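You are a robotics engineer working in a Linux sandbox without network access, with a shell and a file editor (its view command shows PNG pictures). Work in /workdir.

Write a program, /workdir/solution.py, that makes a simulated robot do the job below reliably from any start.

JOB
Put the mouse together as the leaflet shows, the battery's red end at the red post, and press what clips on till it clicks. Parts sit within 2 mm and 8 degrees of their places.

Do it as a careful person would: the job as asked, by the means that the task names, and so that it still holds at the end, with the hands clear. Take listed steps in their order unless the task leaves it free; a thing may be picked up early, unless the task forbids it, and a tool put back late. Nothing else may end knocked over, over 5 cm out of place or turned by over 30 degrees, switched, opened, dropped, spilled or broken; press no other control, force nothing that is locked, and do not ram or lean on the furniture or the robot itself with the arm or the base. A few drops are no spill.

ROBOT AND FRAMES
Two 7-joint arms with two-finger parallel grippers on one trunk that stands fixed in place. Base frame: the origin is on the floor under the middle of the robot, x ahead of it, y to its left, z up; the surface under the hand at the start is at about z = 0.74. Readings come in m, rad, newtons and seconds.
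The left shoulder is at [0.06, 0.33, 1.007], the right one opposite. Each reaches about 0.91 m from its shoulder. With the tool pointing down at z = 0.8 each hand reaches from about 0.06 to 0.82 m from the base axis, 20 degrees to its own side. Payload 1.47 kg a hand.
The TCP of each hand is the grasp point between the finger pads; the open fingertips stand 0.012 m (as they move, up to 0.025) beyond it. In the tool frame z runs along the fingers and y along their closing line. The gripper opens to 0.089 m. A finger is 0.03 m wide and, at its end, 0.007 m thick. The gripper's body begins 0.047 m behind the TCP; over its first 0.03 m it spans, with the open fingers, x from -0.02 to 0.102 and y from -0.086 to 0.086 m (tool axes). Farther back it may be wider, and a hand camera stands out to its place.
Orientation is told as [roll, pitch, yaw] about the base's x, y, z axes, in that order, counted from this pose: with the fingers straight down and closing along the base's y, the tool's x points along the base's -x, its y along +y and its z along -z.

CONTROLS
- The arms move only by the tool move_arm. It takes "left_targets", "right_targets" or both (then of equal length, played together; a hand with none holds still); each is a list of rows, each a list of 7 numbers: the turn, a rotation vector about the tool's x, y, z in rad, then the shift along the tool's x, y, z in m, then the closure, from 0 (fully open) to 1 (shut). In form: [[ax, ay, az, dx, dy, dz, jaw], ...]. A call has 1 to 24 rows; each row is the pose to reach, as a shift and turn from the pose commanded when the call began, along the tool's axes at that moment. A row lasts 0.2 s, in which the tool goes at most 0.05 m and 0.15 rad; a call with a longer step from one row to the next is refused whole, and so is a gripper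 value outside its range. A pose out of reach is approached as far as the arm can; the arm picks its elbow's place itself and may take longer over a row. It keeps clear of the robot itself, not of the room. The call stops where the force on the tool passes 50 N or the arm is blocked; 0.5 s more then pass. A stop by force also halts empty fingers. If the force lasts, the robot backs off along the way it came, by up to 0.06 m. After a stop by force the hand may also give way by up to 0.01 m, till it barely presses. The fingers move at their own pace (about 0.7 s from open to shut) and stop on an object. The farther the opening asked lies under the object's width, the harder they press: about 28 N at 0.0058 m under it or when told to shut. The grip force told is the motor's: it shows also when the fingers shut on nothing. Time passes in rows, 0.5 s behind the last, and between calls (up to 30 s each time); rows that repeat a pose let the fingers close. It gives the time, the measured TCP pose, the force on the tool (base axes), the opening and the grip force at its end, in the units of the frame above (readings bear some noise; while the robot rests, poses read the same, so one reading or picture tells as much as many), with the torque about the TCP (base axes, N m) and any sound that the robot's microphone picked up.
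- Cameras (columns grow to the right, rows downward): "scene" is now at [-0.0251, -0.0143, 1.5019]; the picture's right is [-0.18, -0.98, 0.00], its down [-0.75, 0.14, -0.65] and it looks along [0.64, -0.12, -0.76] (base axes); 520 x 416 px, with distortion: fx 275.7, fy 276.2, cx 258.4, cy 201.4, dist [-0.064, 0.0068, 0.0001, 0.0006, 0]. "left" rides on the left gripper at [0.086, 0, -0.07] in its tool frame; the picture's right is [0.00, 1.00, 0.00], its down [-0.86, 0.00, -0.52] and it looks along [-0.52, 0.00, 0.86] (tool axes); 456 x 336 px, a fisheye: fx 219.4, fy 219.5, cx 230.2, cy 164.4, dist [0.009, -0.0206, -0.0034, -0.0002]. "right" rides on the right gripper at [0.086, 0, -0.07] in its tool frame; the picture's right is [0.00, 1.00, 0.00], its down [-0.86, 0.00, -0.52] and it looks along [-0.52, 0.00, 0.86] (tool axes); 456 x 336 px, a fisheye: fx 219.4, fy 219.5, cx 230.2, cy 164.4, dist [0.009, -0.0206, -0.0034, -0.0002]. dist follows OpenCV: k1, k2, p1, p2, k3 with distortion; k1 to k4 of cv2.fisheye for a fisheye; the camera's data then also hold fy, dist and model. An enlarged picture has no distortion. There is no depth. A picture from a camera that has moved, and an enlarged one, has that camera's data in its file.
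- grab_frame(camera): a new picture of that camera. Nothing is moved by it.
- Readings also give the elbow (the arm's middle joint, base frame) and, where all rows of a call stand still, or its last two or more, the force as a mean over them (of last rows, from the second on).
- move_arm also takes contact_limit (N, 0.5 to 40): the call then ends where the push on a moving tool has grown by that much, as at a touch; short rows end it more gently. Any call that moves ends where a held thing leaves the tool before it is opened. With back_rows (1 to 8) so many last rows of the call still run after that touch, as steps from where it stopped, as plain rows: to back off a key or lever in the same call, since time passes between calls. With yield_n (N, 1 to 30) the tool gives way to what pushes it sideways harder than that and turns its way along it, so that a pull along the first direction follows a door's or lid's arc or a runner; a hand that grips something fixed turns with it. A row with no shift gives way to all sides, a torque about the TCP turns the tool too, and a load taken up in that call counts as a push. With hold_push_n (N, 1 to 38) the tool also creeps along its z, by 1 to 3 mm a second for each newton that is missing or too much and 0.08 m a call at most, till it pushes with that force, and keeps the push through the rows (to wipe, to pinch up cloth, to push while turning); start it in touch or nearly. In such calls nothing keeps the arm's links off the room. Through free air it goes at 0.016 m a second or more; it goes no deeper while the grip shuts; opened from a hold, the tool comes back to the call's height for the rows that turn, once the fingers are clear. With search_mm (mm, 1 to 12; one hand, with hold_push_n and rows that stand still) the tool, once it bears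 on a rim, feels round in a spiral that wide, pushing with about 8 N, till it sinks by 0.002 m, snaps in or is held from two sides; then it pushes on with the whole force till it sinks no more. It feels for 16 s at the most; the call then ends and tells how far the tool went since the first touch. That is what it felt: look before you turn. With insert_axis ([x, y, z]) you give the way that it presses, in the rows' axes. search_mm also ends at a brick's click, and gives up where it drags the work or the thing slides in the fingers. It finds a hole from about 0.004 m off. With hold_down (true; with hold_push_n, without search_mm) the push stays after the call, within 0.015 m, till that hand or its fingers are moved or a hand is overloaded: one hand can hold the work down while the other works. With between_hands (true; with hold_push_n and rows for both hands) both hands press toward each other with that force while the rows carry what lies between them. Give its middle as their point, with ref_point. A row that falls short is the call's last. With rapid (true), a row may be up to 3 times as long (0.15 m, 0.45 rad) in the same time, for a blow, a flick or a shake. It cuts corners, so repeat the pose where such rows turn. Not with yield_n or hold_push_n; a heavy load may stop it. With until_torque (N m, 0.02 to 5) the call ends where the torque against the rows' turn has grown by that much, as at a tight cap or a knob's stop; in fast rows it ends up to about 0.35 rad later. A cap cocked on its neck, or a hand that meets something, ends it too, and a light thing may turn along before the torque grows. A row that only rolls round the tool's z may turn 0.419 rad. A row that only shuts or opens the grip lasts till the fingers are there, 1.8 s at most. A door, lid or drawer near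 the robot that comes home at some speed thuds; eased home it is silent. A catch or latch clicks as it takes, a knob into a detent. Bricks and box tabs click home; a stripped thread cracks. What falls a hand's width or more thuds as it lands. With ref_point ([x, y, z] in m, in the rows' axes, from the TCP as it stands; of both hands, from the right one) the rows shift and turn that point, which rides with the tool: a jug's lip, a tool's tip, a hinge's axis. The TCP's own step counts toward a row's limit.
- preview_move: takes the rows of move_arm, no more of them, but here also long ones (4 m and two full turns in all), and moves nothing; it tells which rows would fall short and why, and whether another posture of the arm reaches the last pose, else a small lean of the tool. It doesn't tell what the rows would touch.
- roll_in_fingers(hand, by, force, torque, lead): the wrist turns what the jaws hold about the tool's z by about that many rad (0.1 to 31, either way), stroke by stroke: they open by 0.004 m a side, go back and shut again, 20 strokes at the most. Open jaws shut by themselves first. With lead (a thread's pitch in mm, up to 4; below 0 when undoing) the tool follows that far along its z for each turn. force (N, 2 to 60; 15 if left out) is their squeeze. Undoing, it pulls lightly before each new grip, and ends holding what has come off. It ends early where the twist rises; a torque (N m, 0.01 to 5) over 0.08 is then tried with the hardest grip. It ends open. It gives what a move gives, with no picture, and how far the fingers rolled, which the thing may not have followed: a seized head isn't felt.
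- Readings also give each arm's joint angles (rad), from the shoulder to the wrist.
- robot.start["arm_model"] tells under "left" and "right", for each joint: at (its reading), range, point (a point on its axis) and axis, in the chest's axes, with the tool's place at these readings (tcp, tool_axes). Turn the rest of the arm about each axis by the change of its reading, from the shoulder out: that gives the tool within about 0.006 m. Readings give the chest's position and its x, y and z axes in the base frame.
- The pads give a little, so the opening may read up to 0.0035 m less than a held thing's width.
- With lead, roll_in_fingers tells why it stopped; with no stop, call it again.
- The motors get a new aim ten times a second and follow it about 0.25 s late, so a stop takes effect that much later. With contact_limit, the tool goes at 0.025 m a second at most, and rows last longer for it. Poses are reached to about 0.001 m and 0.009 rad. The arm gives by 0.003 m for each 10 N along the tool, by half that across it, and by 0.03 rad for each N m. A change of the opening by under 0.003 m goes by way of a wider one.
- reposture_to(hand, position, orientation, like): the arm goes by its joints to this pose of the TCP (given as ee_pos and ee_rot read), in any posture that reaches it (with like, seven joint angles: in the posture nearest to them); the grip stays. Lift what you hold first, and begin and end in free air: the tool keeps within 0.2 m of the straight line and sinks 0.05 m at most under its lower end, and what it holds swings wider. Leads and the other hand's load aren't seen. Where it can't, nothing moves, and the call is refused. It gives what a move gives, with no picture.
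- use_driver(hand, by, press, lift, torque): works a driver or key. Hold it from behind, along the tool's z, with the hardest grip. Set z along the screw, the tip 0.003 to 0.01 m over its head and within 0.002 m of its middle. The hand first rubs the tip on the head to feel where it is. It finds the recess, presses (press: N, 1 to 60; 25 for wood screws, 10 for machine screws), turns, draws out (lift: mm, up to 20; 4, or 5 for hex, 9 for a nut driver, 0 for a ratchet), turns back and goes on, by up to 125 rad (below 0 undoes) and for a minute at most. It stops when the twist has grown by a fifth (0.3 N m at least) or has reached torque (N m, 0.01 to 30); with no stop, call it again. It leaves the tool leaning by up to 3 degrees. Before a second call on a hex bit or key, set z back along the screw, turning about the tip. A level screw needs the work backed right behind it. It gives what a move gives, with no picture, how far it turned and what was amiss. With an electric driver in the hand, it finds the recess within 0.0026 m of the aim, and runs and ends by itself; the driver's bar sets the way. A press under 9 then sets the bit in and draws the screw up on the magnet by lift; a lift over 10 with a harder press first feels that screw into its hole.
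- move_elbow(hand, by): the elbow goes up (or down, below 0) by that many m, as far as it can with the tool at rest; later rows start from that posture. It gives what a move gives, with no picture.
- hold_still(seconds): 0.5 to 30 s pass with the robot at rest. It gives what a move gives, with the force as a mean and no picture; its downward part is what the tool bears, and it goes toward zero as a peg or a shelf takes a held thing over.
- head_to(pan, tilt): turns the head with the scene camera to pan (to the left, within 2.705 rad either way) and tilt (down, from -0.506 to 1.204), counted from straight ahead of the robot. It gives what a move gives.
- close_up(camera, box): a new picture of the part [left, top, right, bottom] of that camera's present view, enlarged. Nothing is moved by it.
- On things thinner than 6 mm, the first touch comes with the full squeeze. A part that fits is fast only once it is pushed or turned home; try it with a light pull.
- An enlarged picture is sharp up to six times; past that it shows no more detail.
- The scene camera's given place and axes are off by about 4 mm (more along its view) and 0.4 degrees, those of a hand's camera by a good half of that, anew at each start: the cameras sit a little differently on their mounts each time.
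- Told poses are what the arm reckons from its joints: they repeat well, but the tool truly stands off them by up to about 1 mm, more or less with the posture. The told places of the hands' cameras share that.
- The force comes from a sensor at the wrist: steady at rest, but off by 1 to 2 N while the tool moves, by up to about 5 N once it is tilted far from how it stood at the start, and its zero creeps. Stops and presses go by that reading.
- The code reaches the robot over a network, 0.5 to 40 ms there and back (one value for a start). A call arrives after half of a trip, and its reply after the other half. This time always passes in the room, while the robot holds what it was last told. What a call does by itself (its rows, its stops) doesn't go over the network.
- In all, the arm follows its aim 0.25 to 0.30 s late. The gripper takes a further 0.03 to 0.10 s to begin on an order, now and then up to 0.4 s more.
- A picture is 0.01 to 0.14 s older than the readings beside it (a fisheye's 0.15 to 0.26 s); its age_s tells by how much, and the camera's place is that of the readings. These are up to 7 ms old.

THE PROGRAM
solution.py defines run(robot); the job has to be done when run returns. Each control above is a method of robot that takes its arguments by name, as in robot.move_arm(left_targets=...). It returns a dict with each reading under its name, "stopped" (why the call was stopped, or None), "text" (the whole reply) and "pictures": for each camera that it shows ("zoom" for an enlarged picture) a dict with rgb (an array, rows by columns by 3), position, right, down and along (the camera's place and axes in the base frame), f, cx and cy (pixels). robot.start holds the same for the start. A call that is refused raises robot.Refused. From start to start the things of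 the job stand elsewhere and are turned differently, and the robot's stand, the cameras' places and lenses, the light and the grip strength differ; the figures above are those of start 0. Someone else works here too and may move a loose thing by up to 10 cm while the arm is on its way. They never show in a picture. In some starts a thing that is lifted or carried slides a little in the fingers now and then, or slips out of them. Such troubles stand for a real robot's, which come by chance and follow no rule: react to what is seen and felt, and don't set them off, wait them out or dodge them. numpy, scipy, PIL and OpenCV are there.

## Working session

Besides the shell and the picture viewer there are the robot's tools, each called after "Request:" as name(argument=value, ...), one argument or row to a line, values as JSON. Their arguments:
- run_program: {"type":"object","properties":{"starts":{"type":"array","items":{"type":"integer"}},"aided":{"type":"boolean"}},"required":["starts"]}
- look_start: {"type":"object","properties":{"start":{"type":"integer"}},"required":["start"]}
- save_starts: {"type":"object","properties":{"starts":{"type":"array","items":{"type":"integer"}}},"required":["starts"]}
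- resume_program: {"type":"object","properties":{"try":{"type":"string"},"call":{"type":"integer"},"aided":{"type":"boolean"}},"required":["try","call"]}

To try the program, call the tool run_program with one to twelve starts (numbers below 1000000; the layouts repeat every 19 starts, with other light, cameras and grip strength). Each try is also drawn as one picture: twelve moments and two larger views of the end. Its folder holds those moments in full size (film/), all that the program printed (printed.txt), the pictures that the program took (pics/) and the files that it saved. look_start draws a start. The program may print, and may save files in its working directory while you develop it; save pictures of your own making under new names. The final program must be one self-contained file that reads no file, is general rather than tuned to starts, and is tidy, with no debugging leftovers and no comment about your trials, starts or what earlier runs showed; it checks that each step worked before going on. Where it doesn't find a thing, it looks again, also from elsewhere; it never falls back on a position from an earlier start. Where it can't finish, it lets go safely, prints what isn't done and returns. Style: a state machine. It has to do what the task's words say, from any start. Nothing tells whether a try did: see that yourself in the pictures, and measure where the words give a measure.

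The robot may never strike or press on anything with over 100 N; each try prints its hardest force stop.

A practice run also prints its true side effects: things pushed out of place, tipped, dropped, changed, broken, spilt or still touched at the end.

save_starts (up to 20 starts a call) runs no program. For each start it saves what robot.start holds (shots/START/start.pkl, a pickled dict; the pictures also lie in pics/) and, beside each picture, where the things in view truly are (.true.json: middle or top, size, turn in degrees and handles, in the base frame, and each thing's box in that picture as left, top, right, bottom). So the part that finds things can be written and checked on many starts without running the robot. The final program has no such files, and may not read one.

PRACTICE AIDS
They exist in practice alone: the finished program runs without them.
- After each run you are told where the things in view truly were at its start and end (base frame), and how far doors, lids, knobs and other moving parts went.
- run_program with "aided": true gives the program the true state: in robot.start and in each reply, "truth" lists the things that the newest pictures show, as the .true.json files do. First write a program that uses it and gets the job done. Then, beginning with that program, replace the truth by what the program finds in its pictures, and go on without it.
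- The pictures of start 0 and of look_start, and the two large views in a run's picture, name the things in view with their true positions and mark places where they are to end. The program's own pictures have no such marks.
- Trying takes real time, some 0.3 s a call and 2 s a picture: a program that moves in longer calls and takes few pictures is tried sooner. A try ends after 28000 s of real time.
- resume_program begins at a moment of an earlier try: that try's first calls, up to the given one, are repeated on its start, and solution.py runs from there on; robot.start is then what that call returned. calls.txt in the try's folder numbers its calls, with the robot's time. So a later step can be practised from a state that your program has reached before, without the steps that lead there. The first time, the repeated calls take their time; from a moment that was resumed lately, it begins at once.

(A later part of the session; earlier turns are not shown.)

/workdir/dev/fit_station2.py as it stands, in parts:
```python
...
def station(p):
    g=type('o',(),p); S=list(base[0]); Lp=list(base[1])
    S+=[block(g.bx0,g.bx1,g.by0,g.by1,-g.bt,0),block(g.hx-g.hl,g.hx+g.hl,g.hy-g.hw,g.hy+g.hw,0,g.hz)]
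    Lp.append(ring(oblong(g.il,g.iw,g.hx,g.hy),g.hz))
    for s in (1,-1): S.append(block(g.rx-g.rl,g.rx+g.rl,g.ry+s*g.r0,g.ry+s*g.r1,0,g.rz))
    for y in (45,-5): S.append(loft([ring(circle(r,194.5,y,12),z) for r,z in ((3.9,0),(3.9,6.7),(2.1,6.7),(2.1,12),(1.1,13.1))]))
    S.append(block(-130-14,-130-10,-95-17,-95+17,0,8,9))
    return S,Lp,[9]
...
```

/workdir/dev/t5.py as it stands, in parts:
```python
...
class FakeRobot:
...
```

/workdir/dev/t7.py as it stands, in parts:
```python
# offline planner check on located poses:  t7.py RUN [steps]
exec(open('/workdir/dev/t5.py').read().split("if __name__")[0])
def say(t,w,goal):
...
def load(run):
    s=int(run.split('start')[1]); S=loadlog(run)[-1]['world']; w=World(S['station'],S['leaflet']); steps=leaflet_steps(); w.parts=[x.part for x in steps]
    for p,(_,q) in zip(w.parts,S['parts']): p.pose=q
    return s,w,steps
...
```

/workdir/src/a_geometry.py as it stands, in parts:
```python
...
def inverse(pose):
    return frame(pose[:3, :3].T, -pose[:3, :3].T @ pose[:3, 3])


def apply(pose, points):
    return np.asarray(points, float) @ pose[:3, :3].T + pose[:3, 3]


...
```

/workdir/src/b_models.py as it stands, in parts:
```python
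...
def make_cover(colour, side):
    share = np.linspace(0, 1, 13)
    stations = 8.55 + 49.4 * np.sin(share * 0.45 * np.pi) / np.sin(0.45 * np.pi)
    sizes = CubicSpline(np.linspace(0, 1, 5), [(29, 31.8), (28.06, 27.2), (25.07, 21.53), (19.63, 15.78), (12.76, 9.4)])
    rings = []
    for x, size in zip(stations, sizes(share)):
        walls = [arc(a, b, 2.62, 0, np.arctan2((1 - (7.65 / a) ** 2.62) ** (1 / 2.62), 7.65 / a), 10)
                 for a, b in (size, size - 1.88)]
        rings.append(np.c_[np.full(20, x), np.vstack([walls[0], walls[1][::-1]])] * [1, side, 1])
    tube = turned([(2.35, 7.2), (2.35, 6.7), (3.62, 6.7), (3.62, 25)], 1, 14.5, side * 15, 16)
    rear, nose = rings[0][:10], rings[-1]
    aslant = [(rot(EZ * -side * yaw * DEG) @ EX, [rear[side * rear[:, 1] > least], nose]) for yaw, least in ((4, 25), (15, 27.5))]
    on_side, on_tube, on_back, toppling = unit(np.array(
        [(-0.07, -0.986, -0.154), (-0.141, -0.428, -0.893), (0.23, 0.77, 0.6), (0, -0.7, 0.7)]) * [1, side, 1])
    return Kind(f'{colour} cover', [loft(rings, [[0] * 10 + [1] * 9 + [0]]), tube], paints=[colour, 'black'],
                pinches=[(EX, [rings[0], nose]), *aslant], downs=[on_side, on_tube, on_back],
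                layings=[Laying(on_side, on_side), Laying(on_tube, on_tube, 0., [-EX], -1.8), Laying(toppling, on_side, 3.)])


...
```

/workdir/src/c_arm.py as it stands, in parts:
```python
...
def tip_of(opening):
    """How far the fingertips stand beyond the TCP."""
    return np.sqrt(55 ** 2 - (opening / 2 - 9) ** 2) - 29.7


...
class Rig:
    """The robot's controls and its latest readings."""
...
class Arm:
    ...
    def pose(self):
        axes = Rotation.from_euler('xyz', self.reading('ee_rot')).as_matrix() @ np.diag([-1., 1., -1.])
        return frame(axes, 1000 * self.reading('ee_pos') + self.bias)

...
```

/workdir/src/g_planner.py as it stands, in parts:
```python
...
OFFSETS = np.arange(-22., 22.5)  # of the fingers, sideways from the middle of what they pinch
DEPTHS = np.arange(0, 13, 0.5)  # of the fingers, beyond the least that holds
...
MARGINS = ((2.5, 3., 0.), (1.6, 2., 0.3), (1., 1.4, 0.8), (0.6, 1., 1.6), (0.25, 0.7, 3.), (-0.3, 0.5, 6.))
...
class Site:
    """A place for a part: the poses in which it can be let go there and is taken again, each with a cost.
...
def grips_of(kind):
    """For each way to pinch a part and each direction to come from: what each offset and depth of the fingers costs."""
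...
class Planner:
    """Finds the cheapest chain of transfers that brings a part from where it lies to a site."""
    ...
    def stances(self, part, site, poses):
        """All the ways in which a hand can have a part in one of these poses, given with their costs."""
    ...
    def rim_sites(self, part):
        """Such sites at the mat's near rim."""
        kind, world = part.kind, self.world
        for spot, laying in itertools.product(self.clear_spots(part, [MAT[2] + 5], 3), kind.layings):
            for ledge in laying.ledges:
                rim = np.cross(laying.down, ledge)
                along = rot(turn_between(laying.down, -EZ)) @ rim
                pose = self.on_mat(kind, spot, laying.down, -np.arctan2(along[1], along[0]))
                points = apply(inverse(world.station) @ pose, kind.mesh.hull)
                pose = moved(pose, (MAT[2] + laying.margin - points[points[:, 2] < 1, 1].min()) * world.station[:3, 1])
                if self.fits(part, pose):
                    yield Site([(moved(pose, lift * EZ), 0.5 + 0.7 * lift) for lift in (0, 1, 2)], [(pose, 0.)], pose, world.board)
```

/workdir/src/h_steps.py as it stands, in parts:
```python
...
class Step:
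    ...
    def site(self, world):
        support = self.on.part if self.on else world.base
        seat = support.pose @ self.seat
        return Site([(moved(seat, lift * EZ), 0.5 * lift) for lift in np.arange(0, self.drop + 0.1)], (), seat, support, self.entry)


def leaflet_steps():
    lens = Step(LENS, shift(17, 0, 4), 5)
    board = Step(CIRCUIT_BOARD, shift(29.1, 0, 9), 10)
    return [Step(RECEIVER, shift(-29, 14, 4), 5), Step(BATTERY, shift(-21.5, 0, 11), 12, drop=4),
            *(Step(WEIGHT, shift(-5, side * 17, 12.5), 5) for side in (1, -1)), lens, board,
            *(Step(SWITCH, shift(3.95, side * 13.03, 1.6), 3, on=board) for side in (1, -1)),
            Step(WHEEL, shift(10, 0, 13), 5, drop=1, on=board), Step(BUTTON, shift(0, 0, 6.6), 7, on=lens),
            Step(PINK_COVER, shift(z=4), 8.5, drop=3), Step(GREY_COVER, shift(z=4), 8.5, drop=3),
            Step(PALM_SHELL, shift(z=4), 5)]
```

```bash
cd /workdir && cat > dev/t6.py <<'E'
exec(open('/workdir/dev/t7.py').read().rsplit("if __name__",1)[0])
s,w,steps=load(sys.argv[1]); I=int(sys.argv[2]); rig=Rig(FakeRobot(s)); pl=Planner(w,rig.arms)
for st in steps[:I]: st.part.pose=st.site(w).rest
step=steps[I]; part=step.part; k=part.kind; goal=step.site(w); G=grips_of(k)
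print('grips',len(G), 'pose', (inverse(w.station)@part.pose)[:3].tolist())
def rep(name,ss,n=8):
    print(name,len(ss))
    for x in sorted(ss,key=lambda x:(x.costs+G[x.grip].costs).min())[:n]:
        c=x.costs+G[x.grip].costs; cell=np.unravel_index(c.argmin(),c.shape); t=inverse(w.station)@x.pose@G[x.grip].pose
        tip=apply(G[x.grip].pose,(OFFSETS[cell[0]],0,DEPTHS[cell[1]]+tip_of(G[x.grip].width)))
        print('  g',x.grip,'w%.1f'%G[x.grip].width,'c%.1f'%c.min(),'own %.1f'%G[x.grip].costs[cell],'off',OFFSETS[cell[0]],'d',DEPTHS[cell[1]],'m',MARGINS[x.margins[cell]][0],'tip',tip,'z',t[:3,2],'x',t[:3,0],'h %.1f'%(x.pose[2,3]-w.station[2,3]),x.reach)
rep('here',pl.stances(part,Site(),[(part.pose,0.)]))
rep('seat',pl.stances(part,goal,goal.arrivals),14)
if len(sys.argv)>3:
  for site in list(pl.rim_sites(part))[:int(sys.argv[3])]:
    print((inverse(w.station)@site.rest)[:3,3]); rep('rim',pl.stances(part,site,site.arrivals[:1]),24)
E
python dev/t6.py 018_start0 10 1
```

```text
grips 216 pose [[-0.9414429411050614, 0.1162693027303173, -0.3164911339770144, 167.35731511217546], [-0.32983199886730147, -0.1227801467000432, 0.936021307502941, -116.7078943124776], [0.06997171690512606, 0.9855995560159921, 0.15393983894504776, -12.850309423284557]]
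here 13
  g 127 w50.5 c3.3 own 2.3 off 7.0 d 0.5 m 2.5 tip [32.62 10.32 13.62] z [-0.05  0.15 -0.99] x [-0.32  0.94  0.15] h -12.9 [inf  0.]
  g 124 w50.5 c3.3 own 2.1 off -7.0 d 1.0 m 2.5 tip [32.77 12.38 14.95] z [-0.1   0.31 -0.95] x [ 0.3  -0.9  -0.32] h -12.9 [1.06  inf]
  g 125 w50.5 c3.3 own 2.1 off 7.0 d 1.0 m 2.5 tip [32.77 12.38 14.95] z [-0.1   0.31 -0.95] x [-0.3   0.9   0.32] h -12.9 [1.02  inf]
  g 120 w50.5 c3.3 own 2.0 off -7.0 d 2.5 m 2.5 tip [33.07 16.7  16.2 ] z [-0.2   0.59 -0.78] x [ 0.25 -0.74 -0.63] h -12.9 [0.46  inf]
  g 121 w50.5 c3.3 own 2.0 off 7.0 d 2.5 m 2.5 tip [33.07 16.7  16.2 ] z [-0.2   0.59 -0.78] x [-0.25  0.74  0.63] h -12.9 [0.48  inf]
  g 122 w50.5 c3.5 own 2.3 off -5.0 d 0.5 m 2.5 tip [32.95 14.96 13.52] z [-0.16  0.46 -0.88] x [ 0.28 -0.83 -0.48] h -12.9 [0.62  inf]
  g 123 w50.5 c3.5 own 2.3 off 5.0 d 0.5 m 2.5 tip [32.95 14.96 13.52] z [-0.16  0.46 -0.88] x [-0.28  0.83  0.48] h -12.9 [0.61  inf]
  g 135 w50.5 c3.5 own 2.2 off -12.0 d 1.5 m 2.5 tip [33.22 18.92 -9.35] z [ 0.16 -0.49 -0.86] x [-0.27  0.81 -0.52] h -12.9 [inf  0.]
seat 10
  g 144 w52.4 c7.9 own 3.4 off 10.0 d 1.5 m 0.25 tip [35.84 29.2   3.17] z [ 0.  0. -1.] x [ 0.26  0.97 -0.  ] h 7.0 [ inf 0.03]
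  g 145 w52.4 c7.9 own 3.4 off -10.0 d 1.5 m 0.25 tip [35.84 29.2   3.17] z [ 0.  0. -1.] x [-0.26 -0.97  0.  ] h 7.0 [ inf 0.22]
  g 146 w52.4 c9.9 own 2.3 off 10.0 d 2.5 m -0.3 tip [35.91 29.46  4.79] z [ 0.04  0.17 -0.98] x [0.25 0.95 0.17] h 7.0 [ inf 0.02]
  g 147 w52.4 c9.9 own 2.3 off -10.0 d 2.5 m -0.3 tip [35.91 29.46  4.79] z [ 0.04  0.17 -0.98] x [-0.25 -0.95 -0.17] h 7.0 [ inf 0.19]
  g 214 w52.4 c10.3 own 2.8 off 10.0 d 2.0 m -0.3 tip [35.63 28.43  0.06] z [-0.04 -0.17 -0.98] x [ 0.25  0.95 -0.17] h 7.0 [ inf 0.28]
  g 215 w52.4 c10.3 own 2.8 off -10.0 d 2.0 m -0.3 tip [35.63 28.43  0.06] z [-0.04 -0.17 -0.98] x [-0.25 -0.95  0.17] h 7.0 [ inf 0.48]
  g 144 w52.4 c10.4 own 3.4 off 10.0 d 1.5 m -0.3 tip [35.84 29.2   3.17] z [ 0.  0. -1.] x [ 0.26  0.97 -0.  ] h 6.0 [ inf 0.03]
  g 145 w52.4 c10.4 own 3.4 off -10.0 d 1.5 m -0.3 tip [35.84 29.2   3.17] z [ 0.  0. -1.] x [-0.26 -0.97  0.  ] h 6.0 [ inf 0.22]
  g 214 w52.4 c10.6 own 3.5 off 10.0 d 1.0 m -0.3 tip [35.68 28.6   1.05] z [-0.04 -0.17 -0.98] x [ 0.25  0.95 -0.17] h 6.0 [ inf 0.28]
  g 215 w52.4 c10.6 own 3.5 off -10.0 d 1.0 m -0.3 tip [35.68 28.6   1.05] z [-0.04 -0.17 -0.98] x [-0.25 -0.95  0.17] h 6.0 [ inf 0.48]
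[  -9.73 -120.09  -12.81]
rim 21
  g 212 w52.4 c4.0 own 2.8 off 8.0 d 0.5 m 1.6 tip [34.91 25.75 -0.29] z [ 0.11 -0.05 -0.99] x [ 0.97 -0.23  0.12] h -12.8 [0.04 0.17]
  g 213 w52.4 c4.0 own 2.8 off -8.0 d 0.5 m 1.6 tip [34.91 25.75 -0.29] z [ 0.11 -0.05 -0.99] x [-0.97  0.23 -0.12] h -12.8 [0.12 0.02]
  g 214 w52.4 c4.4 own 2.4 off 8.0 d 1.0 m 1.0 tip [35.17 26.7   1.4 ] z [ 0.27 -0.09 -0.96] x [ 0.93 -0.22  0.29] h -12.8 [0.07 0.19]
  g 215 w52.4 c4.4 own 2.4 off -8.0 d 1.0 m 1.0 tip [35.17 26.7   1.4 ] z [ 0.27 -0.09 -0.96] x [-0.93  0.22 -0.29] h -12.8 [0.11 0.02]
  g 210 w52.4 c4.5 own 2.5 off -10.0 d 0.5 m 1.0 tip [30.48  9.19  6.88] z [-0.06 -0.01 -1.  ] x [ 0.97 -0.23 -0.06] h -12.8 [0.04 0.14]
  g 211 w52.4 c4.5 own 2.5 off 10.0 d 0.5 m 1.0 tip [30.48  9.19  6.88] z [-0.06 -0.01 -1.  ] x [-0.97  0.23  0.06] h -12.8 [0.14 0.03]
  g 144 w52.4 c4.7 own 2.9 off 9.0 d 1.0 m 1.0 tip [35.58 28.23  3.67] z [ 0.43 -0.13 -0.89] x [ 0.87 -0.2   0.45] h -12.8 [0.12 0.21]
  g 145 w52.4 c4.7 own 2.9 off -9.0 d 1.0 m 1.0 tip [35.58 28.23  3.67] z [ 0.43 -0.13 -0.89] x [-0.87  0.2  -0.45] h -12.8 [0.12 0.03]
  g 208 w52.4 c4.9 own 2.9 off -15.0 d 0.5 m 1.0 tip [29.48  5.47 11.43] z [-0.23  0.03 -0.97] x [ 0.95 -0.23 -0.23] h -12.8 [0.06 0.13]
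  g 209 w52.4 c4.9 own 2.9 off 15.0 d 0.5 m 1.0 tip [29.48  5.47 11.43] z [-0.23  0.03 -0.97] x [-0.95  0.23  0.23] h -12.8 [0.19 0.07]
  g 206 w52.4 c4.9 own 3.0 off -17.0 d 1.0 m 1.0 tip [29.29  4.76 14.81] z [-0.39  0.07 -0.92] x [ 0.89 -0.22 -0.39] h -12.8 [0.24 0.17]
  g 207 w52.4 c4.9 own 3.0 off 17.0 d 1.0 m 1.0 tip [29.29  4.76 14.81] z [-0.39  0.07 -0.92] x [-0.89  0.22  0.39] h -12.8 [0.38 0.17]
  g 150 w52.4 c5.1 own 2.0 off 10.0 d 2.5 m 1.0 tip [35.64 28.45  9.48] z [ 0.81 -0.21 -0.55] x [ 0.54 -0.11  0.84] h -12.8 [0.38 0.53]
  g 203 w52.4 c5.1 own 2.7 off 15.0 d 1.5 m 1.0 tip [30.38  8.84 17.38] z [-0.67  0.14 -0.73] x [-0.7   0.19  0.69] h -12.8 [ inf 0.52]
  g 146 w52.4 c5.2 own 2.6 off 11.0 d 3.5 m 1.0 tip [36.21 30.58  3.97] z [ 0.58 -0.16 -0.8 ] x [ 0.78 -0.17  0.6 ] h -12.8 [0.2  0.22]
  g 148 w52.4 c5.2 own 2.8 off 10.0 d 1.5 m 1.0 tip [35.75 28.85  8.2 ] z [ 0.7  -0.19 -0.69] x [ 0.67 -0.14  0.73] h -12.8 [0.29 0.26]
  g 204 w52.4 c5.4 own 3.3 off -18.0 d 2.5 m 1.0 tip [29.26  4.67 17.34] z [-0.54  0.11 -0.84] x [ 0.81 -0.21 -0.55] h -12.8 [ inf 0.26]
  g 205 w52.4 c5.4 own 3.3 off 18.0 d 2.5 m 1.0 tip [29.26  4.67 17.34] z [-0.54  0.11 -0.84] x [-0.81  0.21  0.55] h -12.8 [ inf 0.35]
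  g 199 w52.4 c5.5 own 2.2 off 15.0 d 6.0 m 1.0 tip [30.7  10.02 20.45] z [-0.87  0.2  -0.45] x [-0.43  0.13  0.89] h -12.8 [ inf 0.72]
  g 201 w52.4 c5.7 own 3.1 off 15.0 d 2.0 m 1.0 tip [30.91 10.82 19.09] z [-0.78  0.17 -0.6 ] x [-0.58  0.16  0.8 ] h -12.8 [ inf 0.65]
  g 147 w52.4 c6.0 own 3.6 off -12.0 d 4.0 m 1.0 tip [36.49 31.62  3.66] z [ 0.58 -0.16 -0.8 ] x [-0.78  0.17 -0.6 ] h -12.8 [0.15 0.03]
```

```bash
cd /workdir && sed -i 's/rim = np.cross(laying.down, ledge)/rim = np.cross(ledge, laying.down)/' src/g_planner.py && sed -i 's/((4, 25), (15, 27.5))/((4, 25), (18, 27.5))/' src/b_models.py && sed -i 's/8.5, drop=3)/8.5, drop=5)/g; s/0.5 \* lift) for lift in np.arange/0.35 * lift) for lift in np.arange/' src/h_steps.py && python dev/t6.py 018_start0 10 1 | cut -c1-190 | tail -42; python dev/t7.py 018_start0 10 11
```

```text
  g 135 w50.5 c3.5 own 2.2 off -12.0 d 1.5 m 2.5 tip [33.22 18.92 -9.35] z [ 0.16 -0.49 -0.86] x [-0.27  0.81 -0.52] h -12.9 [inf  0.]
seat 49
  g 146 w52.5 c4.5 own 1.9 off 13.0 d 8.5 m 1.0 tip [37.67 33.15 -0.84] z [ 0.05  0.17 -0.98] x [0.3  0.94 0.17] h 9.0 [ inf 0.02]
  g 147 w52.5 c4.5 own 1.9 off -13.0 d 8.5 m 1.0 tip [37.67 33.15 -0.84] z [ 0.05  0.17 -0.98] x [-0.3  -0.94 -0.17] h 9.0 [ inf 0.18]
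  g 146 w52.5 c4.6 own 2.3 off 13.0 d 6.0 m 0.6 tip [37.54 32.74  1.62] z [ 0.05  0.17 -0.98] x [0.3  0.94 0.17] h 6.0 [ inf 0.02]
  g 147 w52.5 c4.6 own 2.3 off -13.0 d 6.0 m 0.6 tip [37.54 32.74  1.62] z [ 0.05  0.17 -0.98] x [-0.3  -0.94 -0.17] h 6.0 [ inf 0.18]
  g 144 w52.5 c4.7 own 3.2 off 14.0 d 5.5 m 1.0 tip [37.58 32.86 -0.83] z [ 0.  0. -1.] x [ 0.31  0.95 -0.  ] h 6.0 [ inf 0.03]
  g 145 w52.5 c4.7 own 3.2 off -14.0 d 5.5 m 1.0 tip [37.58 32.86 -0.83] z [ 0.  0. -1.] x [-0.31 -0.95  0.  ] h 6.0 [ inf 0.21]
  g 146 w52.5 c4.7 own 2.1 off 13.0 d 7.0 m 0.6 tip [37.59 32.9   0.63] z [ 0.05  0.17 -0.98] x [0.3  0.94 0.17] h 7.0 [ inf 0.02]
  g 147 w52.5 c4.7 own 2.1 off -13.0 d 7.0 m 0.6 tip [37.59 32.9   0.63] z [ 0.05  0.17 -0.98] x [-0.3  -0.94 -0.17] h 7.0 [ inf 0.18]
  g 144 w52.5 c4.9 own 2.7 off 14.0 d 7.5 m 1.0 tip [37.58 32.86 -2.83] z [ 0.  0. -1.] x [ 0.31  0.95 -0.  ] h 8.0 [ inf 0.03]
  g 145 w52.5 c4.9 own 2.7 off -14.0 d 7.5 m 1.0 tip [37.58 32.86 -2.83] z [ 0.  0. -1.] x [-0.31 -0.95  0.  ] h 8.0 [ inf 0.21]
  g 146 w52.5 c5.0 own 2.0 off 13.0 d 8.0 m 0.6 tip [37.65 33.07 -0.35] z [ 0.05  0.17 -0.98] x [0.3  0.94 0.17] h 8.0 [ inf 0.02]
  g 147 w52.5 c5.0 own 2.0 off -13.0 d 8.0 m 0.6 tip [37.65 33.07 -0.35] z [ 0.05  0.17 -0.98] x [-0.3  -0.94 -0.17] h 8.0 [ inf 0.18]
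  g 144 w52.5 c5.0 own 3.1 off 14.0 d 6.5 m 1.0 tip [37.58 32.86 -1.83] z [ 0.  0. -1.] x [ 0.31  0.95 -0.  ] h 7.0 [ inf 0.03]
  g 145 w52.5 c5.0 own 3.1 off -14.0 d 6.5 m 1.0 tip [37.58 32.86 -1.83] z [ 0.  0. -1.] x [-0.31 -0.95  0.  ] h 7.0 [ inf 0.21]
[   9.73 -183.5   -12.81]
rim 50
  g 140 w50.5 c2.9 own 0.8 off -1.0 d 2.0 m 1.0 tip [33.01 15.81 -0.02] z [-0.1   0.12 -0.99] x [-0.99  0.05  0.11] h -12.8 [0.18 0.04]
  g 141 w50.5 c2.9 own 0.8 off 1.0 d 2.0 m 1.0 tip [33.01 15.81 -0.02] z [-0.1   0.12 -0.99] x [ 0.99 -0.05 -0.11] h -12.8 [0.02 0.13]
  g 72 w50.5 c3.0 own 1.3 off 3.0 d 2.5 m 1.6 tip [33.46 22.28  2.17] z [-0.43  0.13 -0.89] x [-0.9   0.01  0.44] h -12.8 [0.33  inf]
  g 73 w50.5 c3.0 own 1.3 off -3.0 d 2.5 m 1.6 tip [33.46 22.28  2.17] z [-0.43  0.13 -0.89] x [ 0.9  -0.01 -0.44] h -12.8 [0.15  inf]
  g 68 w49.4 c3.0 own 0.9 off 3.0 d 2.0 m 1.0 tip [33.25 15.01 -0.37] z [-0.1   0.14 -0.99] x [-1.   -0.01  0.1 ] h -12.8 [0.2  0.04]
  g 69 w49.4 c3.0 own 0.9 off -3.0 d 2.0 m 1.0 tip [33.25 15.01 -0.37] z [-0.1   0.14 -0.99] x [ 1.    0.01 -0.1 ] h -12.8 [0.02 0.12]
  g 138 w50.5 c3.1 own 1.7 off -11.0 d 1.5 m 1.6 tip [32.29  5.54  4.75] z [ 0.08  0.11 -0.99] x [-1.    0.07 -0.07] h -12.8 [0.16 0.03]
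  g 139 w50.5 c3.1 own 1.7 off 11.0 d 1.5 m 1.6 tip [32.29  5.54  4.75] z [ 0.08  0.11 -0.99] x [ 1.   -0.07  0.07] h -12.8 [0.02 0.16]
  g 142 w50.5 c3.1 own 1.2 off 3.0 d 2.0 m 1.0 tip [33.39 21.25  0.49] z [-0.27  0.12 -0.96] x [-0.96  0.03  0.28] h -12.8 [0.21  inf]
  g 143 w50.5 c3.1 own 1.2 off -3.0 d 2.0 m 1.0 tip [33.39 21.25  0.49] z [-0.27  0.12 -0.96] x [ 0.96 -0.03 -0.28] h -12.8 [0.03  inf]
  g 74 w50.5 c3.2 own 1.3 off 3.0 d 2.5 m 1.6 tip [33.49 22.71  4.42] z [-0.58  0.13 -0.8 ] x [-0.81 -0.01  0.59] h -12.8 [ inf 0.45]
  g 75 w50.5 c3.2 own 1.3 off -3.0 d 2.5 m 1.6 tip [33.49 22.71  4.42] z [-0.58  0.13 -0.8 ] x [ 0.81  0.01 -0.59] h -12.8 [inf 0.3]
  g 70 w49.4 c3.3 own 1.1 off 5.0 d 2.5 m 1.0 tip [33.25 19.1   0.06] z [-0.27  0.14 -0.95] x [-0.96 -0.04  0.27] h -12.8 [0.22  inf]
  g 71 w49.4 c3.3 own 1.1 off -5.0 d 2.5 m 1.0 tip [33.25 19.1   0.06] z [-0.27  0.14 -0.95] x [ 0.96  0.04 -0.27] h -12.8 [0.03  inf]
  g 0 w49.4 c3.4 own 1.1 off 4.0 d 2.5 m 1.0 tip [33.25 19.95  2.17] z [-0.43  0.13 -0.89] x [-0.9  -0.06  0.43] h -12.8 [0.36  inf]
  g 1 w49.4 c3.4 own 1.1 off -4.0 d 2.5 m 1.0 tip [33.25 19.95  2.17] z [-0.43  0.13 -0.89] x [ 0.9   0.06 -0.43] h -12.8 [0.16  inf]
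  g 66 w49.4 c3.4 own 1.3 off -12.0 d 2.0 m 1.0 tip [33.25 -0.43  6.6 ] z [ 0.08  0.14 -0.99] x [-1.    0.01 -0.08] h -12.8 [0.17 0.03]
  g 67 w49.4 c3.4 own 1.3 off 12.0 d 2.0 m 1.0 tip [33.25 -0.43  6.6 ] z [ 0.08  0.14 -0.99] x [ 1.   -0.01  0.08] h -12.8 [0.02 0.16]
  g 136 w50.5 c3.5 own 1.8 off -15.0 d 1.5 m 1.6 tip [32.01  1.6   8.82] z [ 0.25  0.09 -0.96] x [-0.97  0.09 -0.24] h -12.8 [0.13 0.03]
  g 137 w50.5 c3.5 own 1.8 off 15.0 d 1.5 m 1.6 tip [32.01  1.6   8.82] z [ 0.25  0.09 -0.96] x [ 0.97 -0.09  0.24] h -12.8 [0.04 0.2 ]
  g 134 w50.5 c3.6 own 1.7 off -16.0 d 2.0 m 1.6 tip [31.94  0.58 11.78] z [ 0.41  0.08 -0.91] x [-0.91  0.1  -0.4 ] h -12.8 [ inf 0.04]
  g 135 w50.5 c3.6 own 1.7 off 16.0 d 2.0 m 1.6 tip [31.94  0.58 11.78] z [ 0.41  0.08 -0.91] x [ 0.91 -0.1   0.4 ] h -12.8 [ inf 0.23]
  g 132 w50.5 c3.6 own 1.9 off -16.0 d 2.0 m 1.6 tip [32.    1.36 14.72] z [ 0.56  0.06 -0.82] x [-0.82  0.11 -0.55] h -12.8 [ inf 0.05]
  g 133 w50.5 c3.6 own 1.9 off 16.0 d 2.0 m 1.6 tip [32.    1.36 14.72] z [ 0.56  0.06 -0.82] x [ 0.82 -0.11  0.55] h -12.8 [ inf 0.24]
0 10 pink cover 13s r>rim[-0.1 -0.4 -0.9] c20.0 w50.5 lean 1/54 gaps [3.0, 2.0] lift 0 | r>SEAT c9.6 w52.5 lean 37/10 gaps [2.0, 1.0] lift 2
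0 11 grey cover 14s l>rim[-0.1  0.4 -0.9] c20.9 w50.5 lean 9/64 gaps [2.0, 2.0] lift 0 | r>SEAT c10.7 w52.5 lean 17/10 gaps [2.0, 1.0] lift 5
```

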